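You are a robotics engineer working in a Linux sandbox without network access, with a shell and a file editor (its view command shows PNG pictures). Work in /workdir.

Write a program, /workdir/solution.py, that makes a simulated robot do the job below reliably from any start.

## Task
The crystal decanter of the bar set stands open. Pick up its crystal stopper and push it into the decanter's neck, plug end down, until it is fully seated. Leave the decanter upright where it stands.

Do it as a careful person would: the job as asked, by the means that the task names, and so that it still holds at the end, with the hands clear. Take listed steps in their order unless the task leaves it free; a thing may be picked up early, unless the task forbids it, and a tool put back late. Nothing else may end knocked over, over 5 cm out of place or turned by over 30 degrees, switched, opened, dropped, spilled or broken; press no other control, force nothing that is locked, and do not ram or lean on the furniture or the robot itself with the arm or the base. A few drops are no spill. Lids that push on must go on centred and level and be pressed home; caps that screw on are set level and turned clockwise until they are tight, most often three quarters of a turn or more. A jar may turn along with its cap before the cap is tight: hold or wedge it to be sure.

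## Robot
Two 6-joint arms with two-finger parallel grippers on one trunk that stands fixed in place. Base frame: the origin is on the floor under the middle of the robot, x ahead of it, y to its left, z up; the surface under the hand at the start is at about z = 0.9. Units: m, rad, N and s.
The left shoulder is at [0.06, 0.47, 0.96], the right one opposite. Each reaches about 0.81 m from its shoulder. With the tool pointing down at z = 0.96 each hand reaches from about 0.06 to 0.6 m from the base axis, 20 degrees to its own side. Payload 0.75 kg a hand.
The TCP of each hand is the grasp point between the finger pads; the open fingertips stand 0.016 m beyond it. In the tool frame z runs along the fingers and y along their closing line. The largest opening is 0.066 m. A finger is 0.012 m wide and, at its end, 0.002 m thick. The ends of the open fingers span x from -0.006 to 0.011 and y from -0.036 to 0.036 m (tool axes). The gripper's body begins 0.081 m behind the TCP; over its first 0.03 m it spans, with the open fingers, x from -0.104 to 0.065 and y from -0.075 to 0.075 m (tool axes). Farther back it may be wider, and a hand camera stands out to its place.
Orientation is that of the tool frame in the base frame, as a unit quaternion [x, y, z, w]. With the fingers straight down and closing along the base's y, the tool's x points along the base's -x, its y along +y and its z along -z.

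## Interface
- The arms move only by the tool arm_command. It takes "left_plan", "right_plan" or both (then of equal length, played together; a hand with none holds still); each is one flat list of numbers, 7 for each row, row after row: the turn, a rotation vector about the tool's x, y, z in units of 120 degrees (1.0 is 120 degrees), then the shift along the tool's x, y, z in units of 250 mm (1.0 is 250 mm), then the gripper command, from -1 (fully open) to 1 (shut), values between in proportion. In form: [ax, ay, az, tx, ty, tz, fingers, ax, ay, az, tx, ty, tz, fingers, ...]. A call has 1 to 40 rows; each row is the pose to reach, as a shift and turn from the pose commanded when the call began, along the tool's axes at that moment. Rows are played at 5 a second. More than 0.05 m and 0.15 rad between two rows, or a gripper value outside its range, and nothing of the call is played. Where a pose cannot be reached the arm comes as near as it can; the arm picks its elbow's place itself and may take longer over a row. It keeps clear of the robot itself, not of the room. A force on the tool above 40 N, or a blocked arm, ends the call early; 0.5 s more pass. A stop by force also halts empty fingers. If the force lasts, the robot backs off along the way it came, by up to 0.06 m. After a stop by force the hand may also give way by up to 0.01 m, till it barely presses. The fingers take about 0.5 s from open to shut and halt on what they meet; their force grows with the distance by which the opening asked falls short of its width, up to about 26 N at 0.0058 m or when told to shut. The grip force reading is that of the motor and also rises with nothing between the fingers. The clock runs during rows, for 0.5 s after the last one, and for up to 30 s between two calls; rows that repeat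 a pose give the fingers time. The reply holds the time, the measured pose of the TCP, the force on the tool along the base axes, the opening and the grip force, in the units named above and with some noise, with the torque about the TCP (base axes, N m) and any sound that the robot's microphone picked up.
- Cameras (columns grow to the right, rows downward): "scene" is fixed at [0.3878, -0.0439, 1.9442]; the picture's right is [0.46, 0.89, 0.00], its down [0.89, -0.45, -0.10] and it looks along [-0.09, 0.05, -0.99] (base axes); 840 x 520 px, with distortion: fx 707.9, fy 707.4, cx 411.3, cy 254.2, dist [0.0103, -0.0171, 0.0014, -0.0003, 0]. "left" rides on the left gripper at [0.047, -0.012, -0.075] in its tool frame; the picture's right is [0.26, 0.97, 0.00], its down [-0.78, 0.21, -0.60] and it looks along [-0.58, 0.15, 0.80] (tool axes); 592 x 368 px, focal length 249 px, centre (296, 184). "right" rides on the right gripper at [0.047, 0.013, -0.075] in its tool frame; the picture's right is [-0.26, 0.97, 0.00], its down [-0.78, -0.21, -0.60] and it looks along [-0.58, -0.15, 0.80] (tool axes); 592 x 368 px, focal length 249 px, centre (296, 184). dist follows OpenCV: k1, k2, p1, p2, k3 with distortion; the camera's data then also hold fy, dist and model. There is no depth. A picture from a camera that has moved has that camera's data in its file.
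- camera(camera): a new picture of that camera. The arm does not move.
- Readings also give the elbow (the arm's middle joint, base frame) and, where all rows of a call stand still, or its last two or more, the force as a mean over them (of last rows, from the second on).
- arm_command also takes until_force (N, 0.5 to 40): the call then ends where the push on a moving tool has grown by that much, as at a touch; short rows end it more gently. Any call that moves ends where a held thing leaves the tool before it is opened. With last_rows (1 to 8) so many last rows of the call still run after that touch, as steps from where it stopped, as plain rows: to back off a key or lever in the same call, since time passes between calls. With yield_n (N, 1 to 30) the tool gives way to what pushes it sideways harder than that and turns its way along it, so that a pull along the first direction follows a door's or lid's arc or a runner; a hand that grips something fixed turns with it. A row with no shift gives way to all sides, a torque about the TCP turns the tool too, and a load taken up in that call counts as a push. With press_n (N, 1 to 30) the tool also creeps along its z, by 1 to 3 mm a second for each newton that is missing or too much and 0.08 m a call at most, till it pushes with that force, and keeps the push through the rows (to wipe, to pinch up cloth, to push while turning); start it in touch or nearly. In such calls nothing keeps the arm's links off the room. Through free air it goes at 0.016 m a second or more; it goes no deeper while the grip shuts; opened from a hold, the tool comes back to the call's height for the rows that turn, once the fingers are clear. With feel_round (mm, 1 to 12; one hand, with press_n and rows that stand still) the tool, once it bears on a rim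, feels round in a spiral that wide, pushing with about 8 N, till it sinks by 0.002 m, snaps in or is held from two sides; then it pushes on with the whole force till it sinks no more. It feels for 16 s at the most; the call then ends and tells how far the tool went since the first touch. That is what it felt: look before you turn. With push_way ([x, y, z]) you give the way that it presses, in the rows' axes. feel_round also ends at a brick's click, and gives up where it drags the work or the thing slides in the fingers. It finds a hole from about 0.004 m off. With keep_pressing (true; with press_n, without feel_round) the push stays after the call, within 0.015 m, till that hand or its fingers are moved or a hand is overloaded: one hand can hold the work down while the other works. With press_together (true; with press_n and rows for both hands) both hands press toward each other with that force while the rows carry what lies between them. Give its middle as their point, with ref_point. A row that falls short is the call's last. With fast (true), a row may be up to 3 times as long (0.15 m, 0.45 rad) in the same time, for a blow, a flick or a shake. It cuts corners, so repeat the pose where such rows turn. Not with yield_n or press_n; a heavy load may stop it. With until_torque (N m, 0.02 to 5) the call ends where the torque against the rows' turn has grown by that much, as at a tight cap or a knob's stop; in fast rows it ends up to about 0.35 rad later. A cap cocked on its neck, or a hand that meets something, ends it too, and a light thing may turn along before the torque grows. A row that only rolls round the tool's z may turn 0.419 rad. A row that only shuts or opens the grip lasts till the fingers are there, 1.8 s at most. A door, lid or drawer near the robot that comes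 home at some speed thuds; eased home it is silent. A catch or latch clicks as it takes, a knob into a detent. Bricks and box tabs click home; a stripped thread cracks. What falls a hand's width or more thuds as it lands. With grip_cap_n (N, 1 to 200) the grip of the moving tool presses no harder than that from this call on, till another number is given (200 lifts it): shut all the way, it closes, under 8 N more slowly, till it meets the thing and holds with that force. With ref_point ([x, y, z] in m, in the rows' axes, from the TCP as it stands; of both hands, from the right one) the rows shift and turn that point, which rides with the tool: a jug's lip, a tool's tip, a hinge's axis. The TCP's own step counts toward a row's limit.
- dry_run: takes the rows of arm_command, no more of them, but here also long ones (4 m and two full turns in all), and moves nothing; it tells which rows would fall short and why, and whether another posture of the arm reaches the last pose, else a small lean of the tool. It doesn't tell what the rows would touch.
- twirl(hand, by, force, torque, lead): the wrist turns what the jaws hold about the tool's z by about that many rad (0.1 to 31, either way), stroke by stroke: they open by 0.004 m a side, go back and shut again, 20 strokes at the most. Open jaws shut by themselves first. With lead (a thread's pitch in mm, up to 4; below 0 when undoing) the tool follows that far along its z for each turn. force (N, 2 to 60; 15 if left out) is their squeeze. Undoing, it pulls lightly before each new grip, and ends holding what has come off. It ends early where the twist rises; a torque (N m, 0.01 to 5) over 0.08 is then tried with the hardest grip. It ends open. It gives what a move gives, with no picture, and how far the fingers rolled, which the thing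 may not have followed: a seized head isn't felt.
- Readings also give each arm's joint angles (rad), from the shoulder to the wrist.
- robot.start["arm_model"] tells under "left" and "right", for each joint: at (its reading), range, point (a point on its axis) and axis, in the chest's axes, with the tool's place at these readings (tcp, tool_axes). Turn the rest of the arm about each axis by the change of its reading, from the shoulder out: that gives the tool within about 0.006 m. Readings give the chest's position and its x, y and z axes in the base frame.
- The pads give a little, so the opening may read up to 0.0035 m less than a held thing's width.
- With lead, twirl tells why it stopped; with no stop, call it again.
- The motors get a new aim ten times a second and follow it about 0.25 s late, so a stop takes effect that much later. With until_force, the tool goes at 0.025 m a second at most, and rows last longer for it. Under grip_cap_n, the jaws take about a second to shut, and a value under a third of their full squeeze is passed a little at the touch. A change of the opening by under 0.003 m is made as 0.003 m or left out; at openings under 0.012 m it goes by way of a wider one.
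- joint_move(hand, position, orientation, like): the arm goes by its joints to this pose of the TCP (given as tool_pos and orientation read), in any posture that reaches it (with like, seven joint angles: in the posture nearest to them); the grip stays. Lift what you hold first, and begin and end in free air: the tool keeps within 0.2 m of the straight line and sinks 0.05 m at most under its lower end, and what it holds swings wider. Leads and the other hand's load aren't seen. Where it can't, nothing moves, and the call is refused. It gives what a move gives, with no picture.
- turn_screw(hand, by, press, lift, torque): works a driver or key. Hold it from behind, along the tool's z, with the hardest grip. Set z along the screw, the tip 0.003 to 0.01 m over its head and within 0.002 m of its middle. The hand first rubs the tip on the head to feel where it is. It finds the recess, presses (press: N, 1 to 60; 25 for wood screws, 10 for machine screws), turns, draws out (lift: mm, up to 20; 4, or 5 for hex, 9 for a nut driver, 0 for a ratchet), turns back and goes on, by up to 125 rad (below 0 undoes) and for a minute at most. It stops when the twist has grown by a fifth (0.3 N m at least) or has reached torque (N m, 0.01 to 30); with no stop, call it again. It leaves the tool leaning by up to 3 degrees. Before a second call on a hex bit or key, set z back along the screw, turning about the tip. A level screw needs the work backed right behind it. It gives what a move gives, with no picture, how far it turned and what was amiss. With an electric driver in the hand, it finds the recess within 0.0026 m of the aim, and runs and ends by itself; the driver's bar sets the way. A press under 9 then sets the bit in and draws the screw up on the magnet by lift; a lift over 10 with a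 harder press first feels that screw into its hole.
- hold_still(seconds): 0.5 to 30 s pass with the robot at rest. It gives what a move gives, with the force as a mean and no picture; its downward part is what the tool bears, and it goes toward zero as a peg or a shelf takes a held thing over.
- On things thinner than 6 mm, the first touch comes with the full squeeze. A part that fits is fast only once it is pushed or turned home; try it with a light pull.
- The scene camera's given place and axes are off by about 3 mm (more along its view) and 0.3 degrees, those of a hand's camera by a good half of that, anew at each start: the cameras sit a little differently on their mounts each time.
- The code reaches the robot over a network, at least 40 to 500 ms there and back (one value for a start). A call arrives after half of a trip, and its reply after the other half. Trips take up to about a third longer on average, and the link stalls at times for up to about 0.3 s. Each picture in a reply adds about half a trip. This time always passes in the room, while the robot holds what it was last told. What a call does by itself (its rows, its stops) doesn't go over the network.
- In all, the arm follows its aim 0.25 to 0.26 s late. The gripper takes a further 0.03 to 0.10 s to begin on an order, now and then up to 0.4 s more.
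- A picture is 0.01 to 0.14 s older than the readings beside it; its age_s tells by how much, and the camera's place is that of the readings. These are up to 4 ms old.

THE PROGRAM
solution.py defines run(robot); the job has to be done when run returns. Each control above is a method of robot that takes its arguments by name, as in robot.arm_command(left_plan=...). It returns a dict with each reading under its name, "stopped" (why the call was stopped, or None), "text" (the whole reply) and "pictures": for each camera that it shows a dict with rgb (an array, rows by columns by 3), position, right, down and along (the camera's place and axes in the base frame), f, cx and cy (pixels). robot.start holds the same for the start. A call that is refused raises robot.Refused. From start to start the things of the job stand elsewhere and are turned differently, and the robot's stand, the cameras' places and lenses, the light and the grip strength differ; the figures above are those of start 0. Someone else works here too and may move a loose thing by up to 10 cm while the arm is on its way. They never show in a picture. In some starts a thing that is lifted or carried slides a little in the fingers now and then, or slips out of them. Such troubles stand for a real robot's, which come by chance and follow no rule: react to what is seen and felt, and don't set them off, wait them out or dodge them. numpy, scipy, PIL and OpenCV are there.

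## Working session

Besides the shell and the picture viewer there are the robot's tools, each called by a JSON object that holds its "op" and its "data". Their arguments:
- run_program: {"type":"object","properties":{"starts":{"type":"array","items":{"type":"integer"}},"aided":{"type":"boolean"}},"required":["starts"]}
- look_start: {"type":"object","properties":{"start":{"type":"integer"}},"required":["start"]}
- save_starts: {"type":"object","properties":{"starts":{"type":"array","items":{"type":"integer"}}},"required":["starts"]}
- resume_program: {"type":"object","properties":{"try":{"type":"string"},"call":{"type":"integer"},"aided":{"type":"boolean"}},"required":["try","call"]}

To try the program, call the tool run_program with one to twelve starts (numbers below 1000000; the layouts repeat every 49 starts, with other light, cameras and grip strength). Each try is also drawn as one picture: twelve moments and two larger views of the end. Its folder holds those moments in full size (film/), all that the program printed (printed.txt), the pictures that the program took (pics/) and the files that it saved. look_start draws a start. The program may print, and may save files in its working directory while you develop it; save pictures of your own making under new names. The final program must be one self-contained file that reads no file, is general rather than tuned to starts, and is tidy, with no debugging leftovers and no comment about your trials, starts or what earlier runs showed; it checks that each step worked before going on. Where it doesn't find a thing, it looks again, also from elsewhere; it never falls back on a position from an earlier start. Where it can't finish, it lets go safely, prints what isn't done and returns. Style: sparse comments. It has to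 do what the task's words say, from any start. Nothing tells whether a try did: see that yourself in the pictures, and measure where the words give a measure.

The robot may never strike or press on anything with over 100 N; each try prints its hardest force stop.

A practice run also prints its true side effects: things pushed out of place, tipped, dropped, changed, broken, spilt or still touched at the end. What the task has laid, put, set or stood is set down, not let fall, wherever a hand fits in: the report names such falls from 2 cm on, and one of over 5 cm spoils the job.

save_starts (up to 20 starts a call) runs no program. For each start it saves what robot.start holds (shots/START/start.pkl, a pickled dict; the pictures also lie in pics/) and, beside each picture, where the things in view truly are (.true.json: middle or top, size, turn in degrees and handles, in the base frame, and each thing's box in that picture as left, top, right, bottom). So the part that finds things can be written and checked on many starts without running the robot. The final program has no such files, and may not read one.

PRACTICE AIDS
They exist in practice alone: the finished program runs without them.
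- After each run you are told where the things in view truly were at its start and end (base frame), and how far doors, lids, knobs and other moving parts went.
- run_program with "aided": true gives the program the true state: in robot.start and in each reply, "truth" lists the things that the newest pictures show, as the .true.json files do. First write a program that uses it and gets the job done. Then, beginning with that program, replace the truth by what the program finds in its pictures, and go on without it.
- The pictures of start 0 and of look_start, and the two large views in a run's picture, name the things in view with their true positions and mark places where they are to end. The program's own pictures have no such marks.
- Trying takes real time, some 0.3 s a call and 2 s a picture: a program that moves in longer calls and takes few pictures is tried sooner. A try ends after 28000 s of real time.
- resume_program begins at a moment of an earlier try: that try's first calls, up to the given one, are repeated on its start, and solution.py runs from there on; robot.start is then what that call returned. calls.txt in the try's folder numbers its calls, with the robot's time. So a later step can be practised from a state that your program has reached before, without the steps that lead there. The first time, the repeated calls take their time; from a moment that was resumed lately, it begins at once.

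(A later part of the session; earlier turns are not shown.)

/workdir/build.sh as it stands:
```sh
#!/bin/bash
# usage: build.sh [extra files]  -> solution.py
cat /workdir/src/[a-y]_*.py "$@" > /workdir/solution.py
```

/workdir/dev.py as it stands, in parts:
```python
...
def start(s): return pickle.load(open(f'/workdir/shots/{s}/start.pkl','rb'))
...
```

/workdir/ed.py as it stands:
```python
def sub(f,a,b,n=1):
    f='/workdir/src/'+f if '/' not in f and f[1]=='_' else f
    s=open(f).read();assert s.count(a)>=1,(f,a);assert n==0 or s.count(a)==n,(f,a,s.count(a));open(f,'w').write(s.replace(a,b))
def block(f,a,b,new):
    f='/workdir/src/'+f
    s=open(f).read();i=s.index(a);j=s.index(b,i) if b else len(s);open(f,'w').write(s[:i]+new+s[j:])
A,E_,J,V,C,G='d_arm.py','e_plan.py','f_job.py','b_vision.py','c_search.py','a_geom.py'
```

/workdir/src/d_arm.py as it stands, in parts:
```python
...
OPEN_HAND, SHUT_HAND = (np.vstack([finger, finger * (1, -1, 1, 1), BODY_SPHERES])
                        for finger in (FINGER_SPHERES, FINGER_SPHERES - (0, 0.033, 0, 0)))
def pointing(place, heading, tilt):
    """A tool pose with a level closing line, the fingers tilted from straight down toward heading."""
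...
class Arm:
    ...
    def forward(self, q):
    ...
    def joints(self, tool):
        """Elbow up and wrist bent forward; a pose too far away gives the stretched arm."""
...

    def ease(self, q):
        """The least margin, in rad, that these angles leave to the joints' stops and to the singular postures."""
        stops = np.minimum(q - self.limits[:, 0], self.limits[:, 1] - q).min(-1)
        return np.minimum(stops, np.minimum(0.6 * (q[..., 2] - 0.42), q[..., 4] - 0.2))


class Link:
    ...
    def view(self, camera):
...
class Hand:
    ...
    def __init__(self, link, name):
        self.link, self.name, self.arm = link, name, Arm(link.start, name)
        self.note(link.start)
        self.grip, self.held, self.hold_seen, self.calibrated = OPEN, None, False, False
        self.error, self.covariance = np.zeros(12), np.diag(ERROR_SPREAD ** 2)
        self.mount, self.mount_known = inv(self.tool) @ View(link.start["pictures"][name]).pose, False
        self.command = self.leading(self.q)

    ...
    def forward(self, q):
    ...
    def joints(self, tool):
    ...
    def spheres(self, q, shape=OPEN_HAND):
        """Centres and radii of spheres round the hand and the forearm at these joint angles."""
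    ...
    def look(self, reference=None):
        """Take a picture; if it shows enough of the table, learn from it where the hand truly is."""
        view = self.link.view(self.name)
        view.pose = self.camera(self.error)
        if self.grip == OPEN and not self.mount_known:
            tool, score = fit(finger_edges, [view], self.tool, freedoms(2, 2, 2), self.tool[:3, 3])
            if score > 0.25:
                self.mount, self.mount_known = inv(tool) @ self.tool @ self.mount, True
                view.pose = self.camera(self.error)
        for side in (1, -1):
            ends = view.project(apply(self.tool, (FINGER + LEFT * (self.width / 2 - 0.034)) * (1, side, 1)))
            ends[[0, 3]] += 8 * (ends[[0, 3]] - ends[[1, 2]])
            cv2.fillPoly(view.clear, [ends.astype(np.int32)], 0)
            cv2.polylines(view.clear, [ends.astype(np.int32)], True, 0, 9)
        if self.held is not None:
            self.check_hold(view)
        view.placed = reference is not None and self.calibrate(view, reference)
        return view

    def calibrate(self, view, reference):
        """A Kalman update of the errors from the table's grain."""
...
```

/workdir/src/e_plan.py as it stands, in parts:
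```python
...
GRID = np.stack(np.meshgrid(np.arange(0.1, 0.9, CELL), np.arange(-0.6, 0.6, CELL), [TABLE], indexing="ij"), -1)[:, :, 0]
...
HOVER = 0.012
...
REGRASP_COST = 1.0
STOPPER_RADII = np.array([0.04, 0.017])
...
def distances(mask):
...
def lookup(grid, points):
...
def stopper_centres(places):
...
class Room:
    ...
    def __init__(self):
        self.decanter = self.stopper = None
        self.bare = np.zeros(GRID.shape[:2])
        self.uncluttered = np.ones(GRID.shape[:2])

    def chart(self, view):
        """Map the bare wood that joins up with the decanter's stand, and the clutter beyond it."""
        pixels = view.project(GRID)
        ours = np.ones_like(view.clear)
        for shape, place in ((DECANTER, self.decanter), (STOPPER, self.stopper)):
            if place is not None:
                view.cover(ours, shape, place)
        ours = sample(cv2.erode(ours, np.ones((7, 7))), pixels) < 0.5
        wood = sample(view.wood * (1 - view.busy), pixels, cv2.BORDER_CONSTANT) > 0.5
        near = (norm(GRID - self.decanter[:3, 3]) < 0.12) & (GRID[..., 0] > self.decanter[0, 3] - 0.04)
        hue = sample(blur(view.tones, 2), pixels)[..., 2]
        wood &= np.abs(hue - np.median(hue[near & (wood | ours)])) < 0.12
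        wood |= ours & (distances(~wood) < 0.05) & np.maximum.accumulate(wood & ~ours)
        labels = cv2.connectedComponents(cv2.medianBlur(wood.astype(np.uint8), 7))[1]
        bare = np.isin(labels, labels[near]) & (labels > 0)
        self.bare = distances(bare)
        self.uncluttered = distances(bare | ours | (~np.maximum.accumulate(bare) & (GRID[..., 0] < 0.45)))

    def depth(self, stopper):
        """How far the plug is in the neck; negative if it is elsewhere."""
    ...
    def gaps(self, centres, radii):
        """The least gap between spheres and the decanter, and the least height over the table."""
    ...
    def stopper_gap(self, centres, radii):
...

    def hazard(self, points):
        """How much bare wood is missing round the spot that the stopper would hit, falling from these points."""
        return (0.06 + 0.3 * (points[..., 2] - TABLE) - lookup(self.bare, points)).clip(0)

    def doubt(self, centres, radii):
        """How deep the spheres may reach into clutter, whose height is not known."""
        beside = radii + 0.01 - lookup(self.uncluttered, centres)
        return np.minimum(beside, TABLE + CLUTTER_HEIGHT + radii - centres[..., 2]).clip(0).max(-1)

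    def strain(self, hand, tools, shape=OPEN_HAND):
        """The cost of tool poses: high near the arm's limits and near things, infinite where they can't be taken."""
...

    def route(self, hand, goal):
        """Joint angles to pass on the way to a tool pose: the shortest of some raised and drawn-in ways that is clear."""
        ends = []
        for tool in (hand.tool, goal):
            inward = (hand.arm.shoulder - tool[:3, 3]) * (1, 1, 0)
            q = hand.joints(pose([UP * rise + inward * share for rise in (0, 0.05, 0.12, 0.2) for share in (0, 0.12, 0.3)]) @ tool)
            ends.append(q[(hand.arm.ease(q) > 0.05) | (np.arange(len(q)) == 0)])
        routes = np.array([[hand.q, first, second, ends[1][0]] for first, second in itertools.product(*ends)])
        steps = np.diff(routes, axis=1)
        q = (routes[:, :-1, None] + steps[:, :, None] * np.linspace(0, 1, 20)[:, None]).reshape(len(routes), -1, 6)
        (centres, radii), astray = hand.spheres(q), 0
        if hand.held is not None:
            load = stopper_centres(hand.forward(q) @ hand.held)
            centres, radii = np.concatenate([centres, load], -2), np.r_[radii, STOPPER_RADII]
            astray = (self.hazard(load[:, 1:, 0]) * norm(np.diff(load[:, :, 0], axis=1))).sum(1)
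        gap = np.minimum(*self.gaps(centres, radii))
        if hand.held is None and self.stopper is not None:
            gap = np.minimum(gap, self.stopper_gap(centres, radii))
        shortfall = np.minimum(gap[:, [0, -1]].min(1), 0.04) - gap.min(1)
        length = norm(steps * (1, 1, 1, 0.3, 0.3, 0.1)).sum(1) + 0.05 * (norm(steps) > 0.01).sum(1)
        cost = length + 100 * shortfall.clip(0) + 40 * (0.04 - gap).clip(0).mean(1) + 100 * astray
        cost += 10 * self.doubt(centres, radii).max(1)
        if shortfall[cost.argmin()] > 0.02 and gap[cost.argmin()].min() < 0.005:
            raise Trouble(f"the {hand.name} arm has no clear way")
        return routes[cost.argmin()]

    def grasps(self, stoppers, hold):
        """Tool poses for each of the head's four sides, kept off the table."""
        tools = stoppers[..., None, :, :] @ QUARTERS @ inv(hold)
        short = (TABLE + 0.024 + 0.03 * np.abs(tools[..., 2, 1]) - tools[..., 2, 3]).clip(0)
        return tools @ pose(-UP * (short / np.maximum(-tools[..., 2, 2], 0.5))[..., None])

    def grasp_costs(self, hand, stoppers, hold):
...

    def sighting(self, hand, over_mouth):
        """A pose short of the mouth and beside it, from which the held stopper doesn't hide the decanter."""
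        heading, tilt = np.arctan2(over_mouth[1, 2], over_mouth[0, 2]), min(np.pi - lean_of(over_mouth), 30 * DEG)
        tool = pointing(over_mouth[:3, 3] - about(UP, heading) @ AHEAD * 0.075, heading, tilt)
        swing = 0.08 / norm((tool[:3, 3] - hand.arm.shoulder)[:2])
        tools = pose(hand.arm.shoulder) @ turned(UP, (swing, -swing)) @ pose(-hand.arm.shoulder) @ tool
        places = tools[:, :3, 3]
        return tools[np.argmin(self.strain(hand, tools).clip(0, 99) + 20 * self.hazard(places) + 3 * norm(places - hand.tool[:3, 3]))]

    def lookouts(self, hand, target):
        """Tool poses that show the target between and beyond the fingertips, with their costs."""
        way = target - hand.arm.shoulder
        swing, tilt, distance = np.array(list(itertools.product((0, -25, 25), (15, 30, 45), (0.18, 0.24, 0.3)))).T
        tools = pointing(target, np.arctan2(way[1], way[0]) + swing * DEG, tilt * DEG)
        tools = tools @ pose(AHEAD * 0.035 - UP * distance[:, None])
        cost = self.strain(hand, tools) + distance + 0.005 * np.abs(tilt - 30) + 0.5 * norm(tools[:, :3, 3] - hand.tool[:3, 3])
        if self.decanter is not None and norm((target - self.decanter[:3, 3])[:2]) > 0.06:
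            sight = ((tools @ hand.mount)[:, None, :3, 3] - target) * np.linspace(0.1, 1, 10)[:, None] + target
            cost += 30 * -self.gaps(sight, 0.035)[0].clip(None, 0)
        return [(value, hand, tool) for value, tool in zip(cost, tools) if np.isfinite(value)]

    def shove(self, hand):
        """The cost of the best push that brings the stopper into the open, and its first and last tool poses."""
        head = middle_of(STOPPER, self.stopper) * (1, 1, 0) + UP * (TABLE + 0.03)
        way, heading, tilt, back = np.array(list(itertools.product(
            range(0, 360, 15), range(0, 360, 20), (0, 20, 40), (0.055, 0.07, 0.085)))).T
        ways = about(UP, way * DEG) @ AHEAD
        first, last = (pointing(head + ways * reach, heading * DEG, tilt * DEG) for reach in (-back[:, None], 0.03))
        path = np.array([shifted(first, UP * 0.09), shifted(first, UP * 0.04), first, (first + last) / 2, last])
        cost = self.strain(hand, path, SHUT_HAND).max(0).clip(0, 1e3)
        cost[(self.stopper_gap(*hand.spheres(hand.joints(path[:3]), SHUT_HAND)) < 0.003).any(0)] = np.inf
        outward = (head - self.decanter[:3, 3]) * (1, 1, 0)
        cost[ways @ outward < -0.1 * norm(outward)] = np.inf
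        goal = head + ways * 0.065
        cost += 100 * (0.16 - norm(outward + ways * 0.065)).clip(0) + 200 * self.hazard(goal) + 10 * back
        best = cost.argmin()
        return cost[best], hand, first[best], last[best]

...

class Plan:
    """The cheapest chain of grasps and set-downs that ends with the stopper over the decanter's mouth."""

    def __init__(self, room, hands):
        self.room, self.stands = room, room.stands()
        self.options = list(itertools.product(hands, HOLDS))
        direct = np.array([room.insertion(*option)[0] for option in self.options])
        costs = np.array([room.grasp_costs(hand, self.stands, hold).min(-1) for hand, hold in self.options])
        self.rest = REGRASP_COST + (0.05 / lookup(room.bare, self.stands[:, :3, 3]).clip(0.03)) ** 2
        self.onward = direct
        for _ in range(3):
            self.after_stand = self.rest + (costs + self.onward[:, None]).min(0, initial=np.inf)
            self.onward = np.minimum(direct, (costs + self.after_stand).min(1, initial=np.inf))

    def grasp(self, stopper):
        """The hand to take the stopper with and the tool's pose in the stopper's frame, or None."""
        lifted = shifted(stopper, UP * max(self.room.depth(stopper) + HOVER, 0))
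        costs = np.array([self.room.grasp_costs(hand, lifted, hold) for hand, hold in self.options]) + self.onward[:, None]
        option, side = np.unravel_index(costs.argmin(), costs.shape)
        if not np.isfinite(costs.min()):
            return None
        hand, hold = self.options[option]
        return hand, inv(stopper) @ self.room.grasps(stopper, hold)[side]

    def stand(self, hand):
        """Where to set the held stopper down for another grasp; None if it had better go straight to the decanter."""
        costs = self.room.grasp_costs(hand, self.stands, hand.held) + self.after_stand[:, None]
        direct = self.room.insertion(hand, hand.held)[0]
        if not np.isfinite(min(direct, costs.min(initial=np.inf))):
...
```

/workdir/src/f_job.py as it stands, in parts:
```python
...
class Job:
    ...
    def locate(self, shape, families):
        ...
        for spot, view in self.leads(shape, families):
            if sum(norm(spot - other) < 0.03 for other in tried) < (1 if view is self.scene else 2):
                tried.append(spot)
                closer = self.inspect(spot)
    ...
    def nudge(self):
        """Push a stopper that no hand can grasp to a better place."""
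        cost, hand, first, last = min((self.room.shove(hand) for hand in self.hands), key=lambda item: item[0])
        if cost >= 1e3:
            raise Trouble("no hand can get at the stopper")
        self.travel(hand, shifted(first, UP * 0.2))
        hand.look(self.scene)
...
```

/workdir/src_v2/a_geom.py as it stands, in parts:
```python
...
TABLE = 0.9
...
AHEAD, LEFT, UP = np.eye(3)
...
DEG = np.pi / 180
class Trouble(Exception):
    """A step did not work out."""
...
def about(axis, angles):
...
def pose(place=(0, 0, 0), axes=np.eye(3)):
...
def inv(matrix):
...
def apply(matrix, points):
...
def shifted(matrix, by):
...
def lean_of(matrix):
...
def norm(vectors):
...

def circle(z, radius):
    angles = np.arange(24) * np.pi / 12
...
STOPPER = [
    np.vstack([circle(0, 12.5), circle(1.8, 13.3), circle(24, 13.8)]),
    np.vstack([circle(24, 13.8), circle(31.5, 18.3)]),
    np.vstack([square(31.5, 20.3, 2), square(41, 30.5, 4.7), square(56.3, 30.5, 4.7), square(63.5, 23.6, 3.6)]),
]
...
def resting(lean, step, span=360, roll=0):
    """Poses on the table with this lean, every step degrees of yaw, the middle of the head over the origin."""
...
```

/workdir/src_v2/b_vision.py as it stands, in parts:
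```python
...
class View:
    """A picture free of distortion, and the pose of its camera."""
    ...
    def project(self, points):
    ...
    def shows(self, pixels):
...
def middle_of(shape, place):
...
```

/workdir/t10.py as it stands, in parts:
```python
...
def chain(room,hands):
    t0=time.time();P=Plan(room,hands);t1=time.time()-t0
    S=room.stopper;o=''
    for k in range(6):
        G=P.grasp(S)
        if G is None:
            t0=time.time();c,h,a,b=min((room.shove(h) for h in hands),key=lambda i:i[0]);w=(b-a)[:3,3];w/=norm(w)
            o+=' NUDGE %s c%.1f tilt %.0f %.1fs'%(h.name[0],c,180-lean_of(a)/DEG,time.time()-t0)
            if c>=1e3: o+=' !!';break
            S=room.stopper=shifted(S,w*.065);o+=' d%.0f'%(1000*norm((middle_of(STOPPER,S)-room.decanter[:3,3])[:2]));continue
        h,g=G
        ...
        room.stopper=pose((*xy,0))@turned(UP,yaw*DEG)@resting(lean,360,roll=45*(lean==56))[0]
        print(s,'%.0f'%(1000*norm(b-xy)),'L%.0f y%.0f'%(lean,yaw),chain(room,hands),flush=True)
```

```bash
cd /workdir && rm -rf src_v3 && cp -r src src_v3 && python - <<'E'
from ed import *
sub(E_,'''        self.bare = np.zeros(GRID.shape[:2])
        self.uncluttered = np.ones(GRID.shape[:2])
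''','''        self.bare = self.inland = self.uncluttered = np.ones(GRID.shape[:2])
''')
sub(E_,'''        self.bare = distances(bare)
        self.uncluttered = distances(bare | ours | (~np.maximum.accumulate(bare) & (GRID[..., 0] < 0.45)))
''','''        floor = ~np.maximum.accumulate(bare) & (GRID[..., 0] < 0.45)
        self.bare, self.inland, self.uncluttered = distances(bare), distances(~floor), distances(bare | ours | floor)
''')
sub(E_,'"""Map the bare wood that joins up with the decanter\'s stand, and the clutter beyond it."""','"""Map the bare wood round the decanter, the table\'s edge before it and the clutter beyond it."""')
block(E_,'    def hazard(self','    def doubt(','''    def hazard(self, points):
        """A rough chance that the stopper, dropped from these points, bounces off the table or into the clutter."""
        bounce = 0.01 + 0.25 * (points[..., 2] - TABLE - 0.03).clip(0)
        return np.exp(-lookup(self.inland, points) / bounce) + 0.3 * np.exp(-lookup(self.bare, points) / bounce)

''')
block(E_,'    def route(self','    def grasps(self','''    def clearance(self, hand, q):
        """At these joint angles: the least gap between the arm with its load and anything known, and the doubt."""
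        centres, radii = hand.spheres(q)
        if hand.held is not None:
            centres = np.concatenate([centres, stopper_centres(hand.forward(q) @ hand.held)], -2)
            radii = np.r_[radii, STOPPER_RADII]
        gap = np.minimum(*self.gaps(centres, radii))
        if hand.held is None and self.stopper is not None:
            gap = np.minimum(gap, self.stopper_gap(centres, radii))
        return gap, self.doubt(centres, radii)

    def route(self, hand, goal):
        """Joint angles to pass on the way to a tool pose: clear of things, short, and with a load well over the table."""
        ends = []
        for tool in (hand.tool, goal):
            inward = (hand.arm.shoulder - tool[:3, 3]) * (1, 1, 0)
            asides, rises = [inward * share for share in (0, 0.12, 0.3)], [0, 0.05, 0.12, 0.2]
            if hand.held is not None:
                asides, rises = asides + [AHEAD * 0.04, AHEAD * 0.09, LEFT * 0.06, -LEFT * 0.06], rises + [-0.1, -0.17]
            q = hand.joints(pose([aside + UP * rise for aside in asides for rise in rises]) @ tool)
            able = (hand.arm.ease(q) > 0.05) & (self.clearance(hand, q)[0] > 0.02)
            ends.append(q[able | (np.arange(len(q)) == 0)])
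        routes = np.array([[hand.q, first, second, ends[1][0]] for first, second in itertools.product(*ends)])
        steps = np.diff(routes, axis=1)
        q = (routes[:, :-1, None] + steps[:, :, None] * np.linspace(0, 1, 16)[:, None]).reshape(len(routes), -1, 6)
        gap, doubt = self.clearance(hand, q)
        shortfall = (np.minimum(gap[:, [0, -1]].min(1), 0.035) - gap.min(1)).clip(0)
        cost = norm(steps * (1, 1, 1, 0.3, 0.3, 0.1)).sum(1) + 0.05 * (norm(steps) > 0.01).sum(1)
        cost += 100 * shortfall + (shortfall / 0.005) ** 2 + 40 * (0.04 - gap).clip(0).mean(1) + 10 * doubt.max(1)
        if hand.held is not None:
            heads = stopper_centres(hand.forward(q) @ hand.held)[:, :, 0]
            cost += 100 * (self.hazard(heads[:, 1:]) * norm(np.diff(heads, axis=1))).sum(1)
        best = cost.argmin()
        if shortfall[best] > 0.02 and gap[best].min() < 0.005:
            raise Trouble(f"the {hand.name} arm has no clear way")
        return routes[best]

''')
block(E_,'    def sighting(self','    def lookouts(','''    def sighting(self, hand, over_mouth):
        """A pose beside the mouth from which neither the fingers nor the held stopper hide the decanter."""
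        around, distance, tilt = combinations(np.arange(0, 360, 20) * DEG, (0.07, 0.11), np.arange(0, 50, 10) * DEG)
        places = over_mouth[:3, 3] + about(UP, around) @ AHEAD * distance[:, None]
        tools = pointing(places, hand.arm.heading(places), tilt)
        skin = apply(self.decanter, np.vstack([circle(0, 44), circle(75, 44), circle(150, 44), circle(185, 28)]))
        shown = np.array([hand.would_see(tool, skin).mean() for tool in tools])
        way = norm(places - hand.tool[:3, 3]) + distance
        cost = self.strain(hand, tools).clip(0, 99) + 10 * (0.8 - shown).clip(0) + 12 * self.hazard(places) + 10 * way
        return tools[np.argmin(cost + np.abs(np.pi - tilt - lean_of(over_mouth)))]

''')
sub(E_,'''        way = target - hand.arm.shoulder
        swing, tilt, distance = np.array(list(itertools.product((0, -25, 25), (15, 30, 45), (0.18, 0.24, 0.3)))).T
        tools = pointing(target, np.arctan2(way[1], way[0]) + swing * DEG, tilt * DEG)
''','''        swing, tilt, distance = combinations((0, -25, 25), (15, 30, 45), (0.18, 0.24, 0.3))
        tools = pointing(target, hand.arm.heading(target) + swing * DEG, tilt * DEG)
''')
block(E_,'    def shove(self','class Plan','''    def pushes(self, hand, way):
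        """The cost of the best push of the stopper along a level way, and its first and last tool poses."""
        head = middle_of(STOPPER, self.stopper) * (1, 1, 0) + UP * (TABLE + 0.034)
        heading, tilt, back, aside = combinations(range(0, 360, 20), (0, 20, 40, 52), (0.05, 0.065, 0.085), (0, -1, 1))
        line = head + np.cross(UP, way) * 0.012 * aside[:, None]
        first, last = (pointing(line + way * reach, heading * DEG, tilt * DEG) for reach in (-back[:, None], 0.025))
        path = np.array([shifted(first, UP * 0.1), shifted(first, UP * 0.04), first, (first + last) / 2, last])
        cost = self.strain(hand, path, SHUT_HAND).max(0) + 10 * back + np.abs(aside)
        cost[(self.stopper_gap(*hand.spheres(hand.joints(path[:3]), SHUT_HAND)) < 0.003).any(0)] = np.inf
        best = cost.argmin()
        return cost[best], first[best], last[best]

    def stands(self):
        """Where the stopper could be set down: upright, or else lying, if it is not upright now."""
        spots = GRID[::6, ::6].reshape(-1, 3)
        spots = spots[(lookup(self.bare, spots) > 0.05) & (norm(spots - self.decanter[:3, 3]) > 0.115)]
        spots = spots[np.argsort(norm(spots - self.decanter[:3, 3]))[:100]]
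        rests, lean = resting(0, 15, 90), lean_of(self.stopper) / DEG
        if lean > 30:
            rests = np.vstack([rests, resting(102 if lean > 120 else 66.3, 30)])
        return (pose(spots * (1, 1, 0))[:, None] @ rests).reshape(-1, 4, 4)


''')
sub(E_,'''        self.rest = REGRASP_COST + (0.05 / lookup(room.bare, self.stands[:, :3, 3]).clip(0.03)) ** 2
''','''        rest = REGRASP_COST + 8 * room.hazard(self.stands[:, :3, 3] + UP * 0.15)
''')
sub(E_,"self.after_stand = self.rest +","self.after_stand = rest +")
block(E_,'    def grasp(self','    def stand(self','''    def costs(self, stopper):
        lifted = shifted(stopper, UP * max(self.room.depth(stopper) + HOVER, 0))
        return np.array([self.room.grasp_costs(hand, lifted, hold) for hand, hold in self.options]) + self.onward[:, None]

    def grasp(self, stopper):
        """The hand to take the stopper with and the tool's pose in the stopper's frame, or None."""
        costs = self.costs(stopper)
        option, side = np.unravel_index(costs.argmin(), costs.shape)
        if not np.isfinite(costs.min()):
            return None
        hand, hold = self.options[option]
        return hand, inv(stopper) @ self.room.grasps(stopper, hold)[side]

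    def shove(self):
        """The hand and the first and last tool poses of the push that best brings the stopper into the open."""
        room, best = self.room, (np.inf, None)
        middle = GRID.reshape(-1, 3)[np.argmax(room.bare.clip(0, 0.1) - 0.05 * norm(GRID - room.decanter[:3, 3]))]
        for way in about(UP, np.arange(0, 360, 20) * DEG) @ AHEAD:
            goal = shifted(room.stopper, way * 0.06)
            head = middle_of(STOPPER, goal)
            crowded = max(0.16 - norm((head - room.decanter[:3, 3])[:2]), 0)
            if room.gaps(stopper_centres(goal), STOPPER_RADII)[0] < -0.01 or lookup(room.inland, head) < 0.03:
                continue
            value = min(self.costs(goal).min(), 15) + 100 * crowded + 40 * room.hazard(head) + 10 * norm(head - middle)
            for hand in self.hands:
                cost, first, last = room.pushes(hand, way)
                best = min(best, (value + cost, (hand, first, last)), key=lambda item: item[0])
        if best[1] is None:
            raise Trouble("no hand can get at the stopper")
        return best[1]

''')
sub(E_,"        self.room, self.stands = room, room.stands()\n","        self.room, self.hands, self.stands = room, hands, room.stands()\n")
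sub(G,'''def circle(z''','''def combinations(*ranges):
    return np.array(list(itertools.product(*ranges))).T


def circle(z''')
sub(A,'''    def ease(self, q):''','''    def heading(self, points):
        return np.arctan2(points[..., 1] - self.shoulder[1], points[..., 0] - self.shoulder[0])

    def ease(self, q):''')
sub(A,'''        view.placed = reference is not None and self.calibrate(view, reference)
        return view
''','''        view.placed, self.view = reference is not None and self.calibrate(view, reference), view
        return view

    def would_see(self, tool, points):
        """Which points the camera would show from this tool pose, past the fingers and what they hold."""
        return self.view.shows(self.view.project(apply(self.view.pose @ inv(tool @ self.mount), points)))
''')
sub(A,'''        self.mount, self.mount_known = inv(self.tool) @ View(link.start["pictures"][name]).pose, False
''','''        self.view = View(link.start["pictures"][name])
        self.mount, self.mount_known = inv(self.tool) @ self.view.pose, False
''')
sub(J,'''        cost, hand, first, last = min((self.room.shove(hand) for hand in self.hands), key=lambda item: item[0])
        if cost >= 1e3:
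            raise Trouble("no hand can get at the stopper")
''','''        hand, first, last = self.plan.shove()
''')
sub(J,'''            if sum(norm(spot - other) < 0.03 for other in tried) < (1 if view is self.scene else 2):
''','''            repeats = sum(norm(spot - other) < 0.03 for other in tried)
            if lookup(self.room.inland, spot) > 0 and repeats < (1 if view is self.scene else 2):
''')
sub('t10.py',"t0=time.time();c,h,a,b=min((room.shove(h) for h in hands),key=lambda i:i[0]);w=(b-a)[:3,3];w/=norm(w)","""t0=time.time()
            try: h,a,b=P.shove()
            except Trouble: o+=' !!';break
            w=(b-a)[:3,3];w/=norm(w);c=np.degrees(np.arctan2(w[1],w[0]))""")
sub('t10.py',"            if c>=1e3: o+=' !!';break\n","")
sub('t10.py',"S=room.stopper=shifted(S,w*.065);","S=room.stopper=shifted(S,w*.06);")
sub('t10.py',"S=room.stopper;o=''","S=room.stopper;o='%.1fs'%t1")
sub('t10.py',"'%.0f'%(1000*norm(b-xy)),","'%.0f@%.0f'%(1000*norm(b-xy),np.degrees(np.arctan2(*(xy-b)[::-1]))),")
E
./build.sh dbg.py; (timeout 570 python t10.py 0 > o0.txt 2>&1 & timeout 570 python t10.py 1 > o1.txt 2>&1; wait); cat o0.txt o1.txt | sed 's/ease/e/g;s/tilt /t/g' | cut -c1-200
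```

```text
0 125@100 L180 y330 1.1s | l t45 e 0.36 -> (0.36 0.34 L102) t33L90 | l t30 e 0.93 -> (0.37 0.09 L0) t60 | r t40 e 0.44 => t40 cost 0.2
0 89@-132 L66 y101 1.1s NUDGE r c-20.0 t52 0.5s d87 | r t49 e 0.80 -> (0.38 0.11 L66) t49 | l t31 e 0.67 -> (0.37 0.09 L0) t35 | r t40 e 0.44 => t40 cost 0.2
0 89@-176 L56 y238 1.0s NUDGE r c120.0 t52 0.7s d127 | l t37 e 0.40 -> (0.37 0.09 L0) t55 | r t40 e 0.44 => t40 cost 0.2
6 149@-65 L180 y228 0.8s | r t45 e 0.57 -> (0.35 -0.26 L102) t33L90 | r t35 e 0.93 => t55 cost 1.5
6 100@66 L66 y262 0.9s | l t49 e 0.66 -> (0.35 0.34 L66) t49 | l t26 e 0.60 => t40 cost 0.3
6 109@127 L56 y48 0.8s | l t37 e 0.40 => t35 cost 0.5
12 129@-86 L180 y225 0.9s | r t45 e 0.51 -> (0.41 -0.26 L102) t33L66 | r t26 e 0.86 => t40 cost 0.3
12 125@71 L66 y273 0.9s | l t44 e 0.61 -> (0.43 0.31 L66) t44 | l t16 e 0.66 => t50 cost 1.2
12 112@154 L56 y103 1.0s | r t36 e 0.43 => t45 cost 0.3
18 93@-87 L180 y274 0.8s | r t50 e 0.69 -> (0.39 -0.21 L102) t28L66 | r t26 e 0.63 => t40 cost 0.3
18 173@-70 L66 y46 0.9s | r t29 e 0.42 -> (0.39 -0.21 L66) t29 | r t21 e 0.44 => t45 cost 0.3
18 127@120 L56 y264 0.8s | l t48 e 0.39 -> (0.42 0.46 L66) t14 | l t21 e 0.59 => t45 cost 0.4
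24 135@124 L180 y194 0.8s | l t45 e 0.53 -> (0.49 0.28 L102) t33L66 | l t31 e 0.73 -> (0.43 0.12 L0) t35 | r t50 e 0.23 => t50 cost 0.4
24 124@-101 L66 y338 0.9s NUDGE r c-160.0 t52 1.6s d163 | r t21 e 0.72 => t45 cost 0.3
24 145@132 L56 y234 0.9s | l t37 e 0.52 -> (0.43 0.12 L0) t35 | r t50 e 0.23 => t50 cost 0.4
30 109@-10 L180 y207 0.5s NUDGE r c60.0 t52 1.5s d141 | l t50 e 0.13 -> (0.44 0.20 L102) t28L66 | l t31 e 0.76 -> (0.43 0.09 L0) t35 | r t45 e 0.32 => t45 cost 0.3
30 88@101 L66 y90 0.5s | l t56 e 0.54 -> (0.43 0.12 L0) t10 | r t45 e 0.25 => t45 cost 0.3
30 88@102 L56 y24 0.5s NUDGE l c40.0 t52 1.4s d128 | l t36 e 0.46 -> (0.43 0.12 L0) t50 | r t50 e 0.23 => t50 cost 0.4
36 100@-91 L180 y21 1.0s | r t45 e 0.94 -> (0.33 0.07 L102) t33L90 | l t35 e 0.44 => t55 cost 1.9
36 89@50 L66 y46 1.0s NUDGE l c0.0 t52 1.4s d135 NUDGE l c-40.0 t52 1.7s d165 | r t9 e 0.35 -> (0.38 -0.26 L66) t9 | r t26 e 0.82 => t40 cost 0.2
36 100@73 L56 y178 1.0s | l t37 e 0.44 => t55 cost 1.8
42 113@153 L180 y13 1.1s | l t45 e 0.19 -> (0.40 0.25 L102) t33L66 | l t31 e 0.83 -> (0.37 0.09 L0) t35 | r t40 e 0.44 => t40 cost 0.2
42 109@-138 L66 y292 1.1s | r t56 e 0.81 -> (0.34 0.00 L0) t10 | r t40 e 0.54 => t40 cost 0.2
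42 102@174 L56 y100 1.1s NUDGE r c100.0 t52 0.9s d132 | r t36 e 0.60 => t40 cost 0.2
48 89@-158 L180 y144 1.0s NUDGE r c120.0 t52 1.4s d114 | l t45 e 0.24 -> (0.44 0.20 L102) t33L90 | l t35 e 0.77 => t55 cost 1.5
48 102@161 L66 y221 1.1s NUDGE l c100.0 t52 1.1s d141 | l t21 e 0.63 => t45 cost 0.4
48 149@-114 L56 y262 1.0s | r t36 e 0.40 => t50 cost 0.6
1 98@38 L180 y346 0.9s | l t50 e 0.45 -> (0.42 0.43 L102) t28L90 | l t35 e 0.94 => t55 cost 1.5
1 144@-28 L66 y280 1.0s | r t31 e 0.46 => t35 cost 0.2
1 129@18 L56 y14 0.9s | l t37 e 0.18 => t55 cost 1.5
7 104@-107 L180 y22 0.8s | r t45 e 0.84 -> (0.32 -0.23 L102) t33L66 | r t26 e 0.95 => t40 cost 0.2
7 109@-65 L66 y54 0.7s | r t34 e 0.36 -> (0.32 -0.23 L66) t34 | r t26 e 0.95 => t40 cost 0.2
7 91@-103 L56 y319 0.8s | r t49 e 0.44 -> (0.31 -0.24 L0) t10 | r t35 e 0.82 => t35 cost 0.2
13 99@-83 L180 y299 0.9s | r t45 e 0.43 -> (0.41 -0.17 L102) t33L90 | r t35 e 0.74 => t55 cost 1.5
13 135@-176 L66 y137 0.9s | r t16 e 0.36 => t50 cost 0.5
13 105@-120 L56 y88 0.9s | r t51 e 0.29 -> (0.39 -0.21 L66) t19 | r t21 e 0.44 => t45 cost 0.5
19 100@66 L180 y262 0.9s | l t50 e 0.59 -> (0.44 0.23 L102) t28L90 | l t35 e 0.83 => t55 cost 1.7
19 109@127 L66 y48 0.9s NUDGE r c80.0 t52 0.7s d157 | l t16 e 0.56 => t50 cost 1.7
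19 120@-36 L56 y140 0.9s | r t58 e 0.36 -> (0.36 -0.27 L66) t29 | r t26 e 0.52 => t40 cost 0.2
25 119@6 L180 y130 0.7s !!
25 101@-84 L66 y350 0.8s NUDGE r c-160.0 t52 1.3s d129 | r t54 e 0.69 -> (0.50 -0.29 L66) t54 | r t21 e 0.49 => t45 cost 0.4
25 181@108 L56 y306 0.7s | r t38 e 0.18 -> (0.53 -0.29 L66) t6 | r t21 e 0.70 => t45 cost 0.4
31 93@-87 L180 y274 0.8s | r t45 e 0.68 -> (0.44 -0.35 L102) t33L90 | r t35 e 0.70 => t55 cost 1.5
31 118@146 L66 y140 0.8s | r t31 e 0.51 => t35 cost 0.2
31 135@124 L56 y194 0.8s | r t37 e 0.28 => t35 cost 0.2
37 99@-111 L180 y12 0.9s | r t45 e 0.76 -> (0.44 -0.20 L102) t33L90 | r t35 e 0.77 => t55 cost 1.5
37 109@-10 L66 y207 0.9s !!
37 88@101 L56 y90 0.9s | l t46 e 0.70 -> (0.46 0.39 L0) t15 | l t45 e 0.82 => t45 cost 0.4
43 88@102 L180 y24 0.9s | l t45 e 0.19 -> (0.42 0.31 L102) t33L90 | l t30 e 0.80 -> (0.40 0.09 L0) t60 | r t40 e 0.31 => t40 cost 0.2
43 130@140 L66 y230 1.0s NUDGE r c100.0 t52 1.2s d180 | r t31 e 0.30 => t35 cost 0.3
43 89@50 L56 y46 1.0s NUDGE l c-40.0 t52 1.3s d107 !!
```

```bash
cd /workdir && ls && wc -l src/*.py && cat build.sh && cat dbg.py
```

```text
__pycache__
build.sh
cams7.pkl
cand0.pkl
cand1.pkl
crop.py
dbg.py
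dev.py
ed.py
fing.py
fing2.py
fing3.py
fitshape.py
fitshape2.py
ins.py
kin.py
lib0.py
medcams.pkl
o0.txt
o1.txt
pics
prof.py
rel.py
replay.py
runs
sheet.py
shots
slips.py
solution.py
src
src_v0
src_v1
src_v2
src_v3
start0
summ.py
t1.py
t10.py
t11.py
t2.py
t3.py
t4.py
t5.py
t6.py
t7.py
t8.py
t9.py
tiles.py
vis0.py
vis1.py
x1.py
x2.py
x3.py
x4.py
x5.py
xh.py
  122 src/a_geom.py
  203 src/b_vision.py
  148 src/c_search.py
  279 src/d_arm.py
  261 src/e_plan.py
  268 src/f_job.py
 1281 total
#!/bin/bash
# usage: build.sh [extra files]  -> solution.py
cat /workdir/src/[a-y]_*.py "$@" > /workdir/solution.py


np.set_printoptions(precision=1,suppress=True,linewidth=200)
import sys,time,pickle,traceback
_LOG=open('log.txt','w');_pr=print
def log(*a): _pr(*a,file=_LOG,flush=True)
def print(*a): log(*a);_G['said'].append(' '.join(map(str,a)))
def show(P): return np.r_[P[:3,3]*1000,rotvec(P)/DEG]
_G=dict(n=0,ims=[],last='',said=[],views=[],pics=0,T={})
def _wrap(cls,name):
    f=getattr(cls,name)
    def g(self,*a,**k):
        _G['job']=self
        log('==',name,'t',_G.get('t'),'call',_G['n'],*[x.name if isinstance(x,Hand) else ((x[:3,3]*1000,int(lean_of(x)/DEG+.5)) if getattr(x,'shape',0)==(4,4) else '') for x in a])
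        _G['said'].append(name[:3]+''.join(x.name[0].upper() for x in a if isinstance(x,Hand)))
        return f(self,*a,**k)
    setattr(cls,name,g)
for _n in ('pick','set_down','insert','press','survey','on_decanter','nudge'):
    if hasattr(Job,_n): _wrap(Job,_n)
_fs=fit_shape
def fit_shape(shape,views,place,freedom):
    P,sc=_fs(shape,views,place,freedom)
    who=sys._getframe(1).f_code.co_name
    if who=='fit_stopper': who=sys._getframe(2).f_code.co_name
    if who not in ('<listcomp>','search','refit','judged','check_hold','<genexpr>','identify','on_decanter'):
        log('  fit',who,'D' if shape is DECANTER else 'S','%.2f'%sc,show(P)[:3],'d',np.r_[(P-place)[:3,3]*1000,rotvec(P@inv(place))/DEG])
        _draw(views[0],shape,P,'%s %.2f'%(who,sc))
    return P,sc
def _draw(v,shape,P,t):
    im=v.rgb.copy();uv=v.project(outline(shape,v,P,4)[0])
    for p,ok in zip(uv,v.shows(uv)): cv2.circle(im,(int(np.clip(p[0],-9,999)+.5),int(np.clip(p[1],-9,999)+.5)),1,(0,255,0) if ok else (255,0,255),-1)
    im=cv2.resize(im,(444,276),interpolation=cv2.INTER_AREA);cv2.putText(im,'%d %s'%(len(_G['ims']),t),(3,270),0,.5,(255,255,0),1,cv2.LINE_AA);_G['ims'].append(im);log('   tile',len(_G['ims'])-1,'pic',_G['pics'])
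_rk=ranked
def ranked(f):
    R=_rk(f)
    if sys._getframe(1).f_code.co_name=='check_hold': _G['hs']=R[0][1]
    return R
_se=search
def search(shape,view,rests,*a,**k):
    t=time.time();F=_se(shape,view,rests,*a,**k);(a or k) or log('  search %.1fs'%(time.time()-t),[('%.2f'%s,(P[:2,3]*1000).round().tolist(),int(lean_of(P)/DEG)) for P,s in F[:4]]);return F
_id=identify
def identify(shape,views,families,spot):
    R=[_id(shape,views,[f],spot) for f in families];P,sc=ranked(R)[0]
    log('  identify','S' if shape is STOPPER else 'D',spot*1000,['%.2f'%s for _,s in R],*([] if P is None else [middle_of(shape,P)*1000,int(lean_of(P)/DEG+.5)]))
    if P is not None: _draw(views[0],shape,P,'ident %.2f'%sc)
    return P,sc
_od=Job.on_decanter
def _on(self):
    ins=self.inspect;V=[]
    self.inspect=lambda t:(V.append(ins(t)),V[-1])[1]
    P=_od(self);del self.inspect
    if P is None: log('  on_decanter: none')
    else:
        v=V[-1].without(DECANTER,self.room.decanter);log('  on_decanter %.2f gl %.2f depth %.1f lean %.1f'%(_fs(STOPPER,[v],P,freedoms(.1,.1))[1],glassiness(STOPPER,V[-1],P),self.room.depth(P)*1000,lean_of(P)/DEG),show(P));_draw(v,STOPPER,P,'on')
    return P
Job.on_decanter=_on
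_lk=Hand.look
def _look(self,reference=None):
    h0=self.held;t0=self.tool;v=_lk(self,reference)
    log('  look',self.name,'placed' if v.placed else ('-' if reference is None else 'NOT PLACED'),step_between(t0,self.tool)/np.repeat([MM,DEG],3),*(['held %.2f d'%_G['hs'],(apply(self.held,UP*HEAD)-apply(h0,UP*HEAD))*1000,rotvec(self.held@inv(h0))/DEG,'at',show(self.tool@self.held)[:3]] if h0 is not None else []))
    if h0 is not None: _draw(v,STOPPER,self.tool@self.held,'held %.2f'%_G['hs'])
    j=_G.get('job')
    _G['views'].append(dict(pic=_G['pics'],pose=v.pose,placed=v.placed,hand=self.name,q=self.q,error=self.error,tool=self.tool,held=self.held,held0=h0,width=self.width,truth=_G['T'],who=sys._getframe(1).f_code.co_name,decanter=j and j.room.decanter,stopper=j and j.room.stopper))
    return v
Hand.look=_look
_st=Hand.settle
def _settle(self,tool,*a,**k):
    c=_G['n'];_st(self,tool,*a,**k);log('  settle',_G['n']-c,show(inv(tool)@self.tool))
Hand.settle=_settle
class _Spy:
    def __init__(s,r): s._r=r
    def __getattr__(s,k): return getattr(s._r,k)
    def _truth(s,r):
        T={t['name']:t for t in r.get('truth',[])};_G['T']=T
        o=' '.join('%s %s y%s t%s'%(k[8:11],T[k]['centre'],T[k].get('yaw'),T[k].get('tilt')) for k in ('crystal stopper','crystal decanter') if k in T)
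        if 'crystal stopper' in T: _G['sto']=T['crystal stopper']['centre'],T['crystal stopper']['tilt']
        if o and o!=_G['last']: log('    TRUE',o);_G['last']=o
    def camera(s,**k):
        r=s._r.camera(**k);'heard' in r['text'] and log('    camera',r['text'][-80:]);_G['n']+=1;_G['pics']+=1;s._truth(r);return r
    def arm_command(s,**k):
        r=s._r.arm_command(**k);_G['n']+=1;_G['t']=r['clock']
        n='left' if 'left_plan' in k else 'right'
        extra=[l for l in r['text'].split('\n') if not l.startswith(('left','right','clock','chest','stops so')) or 'of reach' in l]
        who=[];f=sys._getframe(1)
        while f: who.append(f.f_code.co_name);f=f.f_back
        if extra or 'press' in who or 'release' in who or sys._getframe(3).f_locals.get('touching') or 'rise' in who: log('    call',_G['n'],'t',r['clock'],r[n+'_tool_pos'],r[n+'_wrist_force'],r[n+'_width'],' | '.join(extra)[:300])
        if 'insert' in who and sys._getframe(3).f_locals.get('touching'): _G['said'].append('v')
        _G['said']+=re.findall('heard: (pop|thud)',r['text'])
        return r
_run=run
def run(robot):
    s=_Spy(robot);s._truth(robot.start)
    try: _run(s)
    finally:
        ims=_G['ims'];_pr('; '.join(_G['said']),'|',_G.get('sto'))
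        pickle.dump(_G['views'],open('views.pkl','wb'))
        if ims:
            ims=ims+[ims[0]*0]*(-len(ims)%4)
            cv2.imwrite('fits.jpg',np.vstack([np.hstack(ims[i:i+4]) for i in range(0,len(ims),4)])[...,::-1])
```

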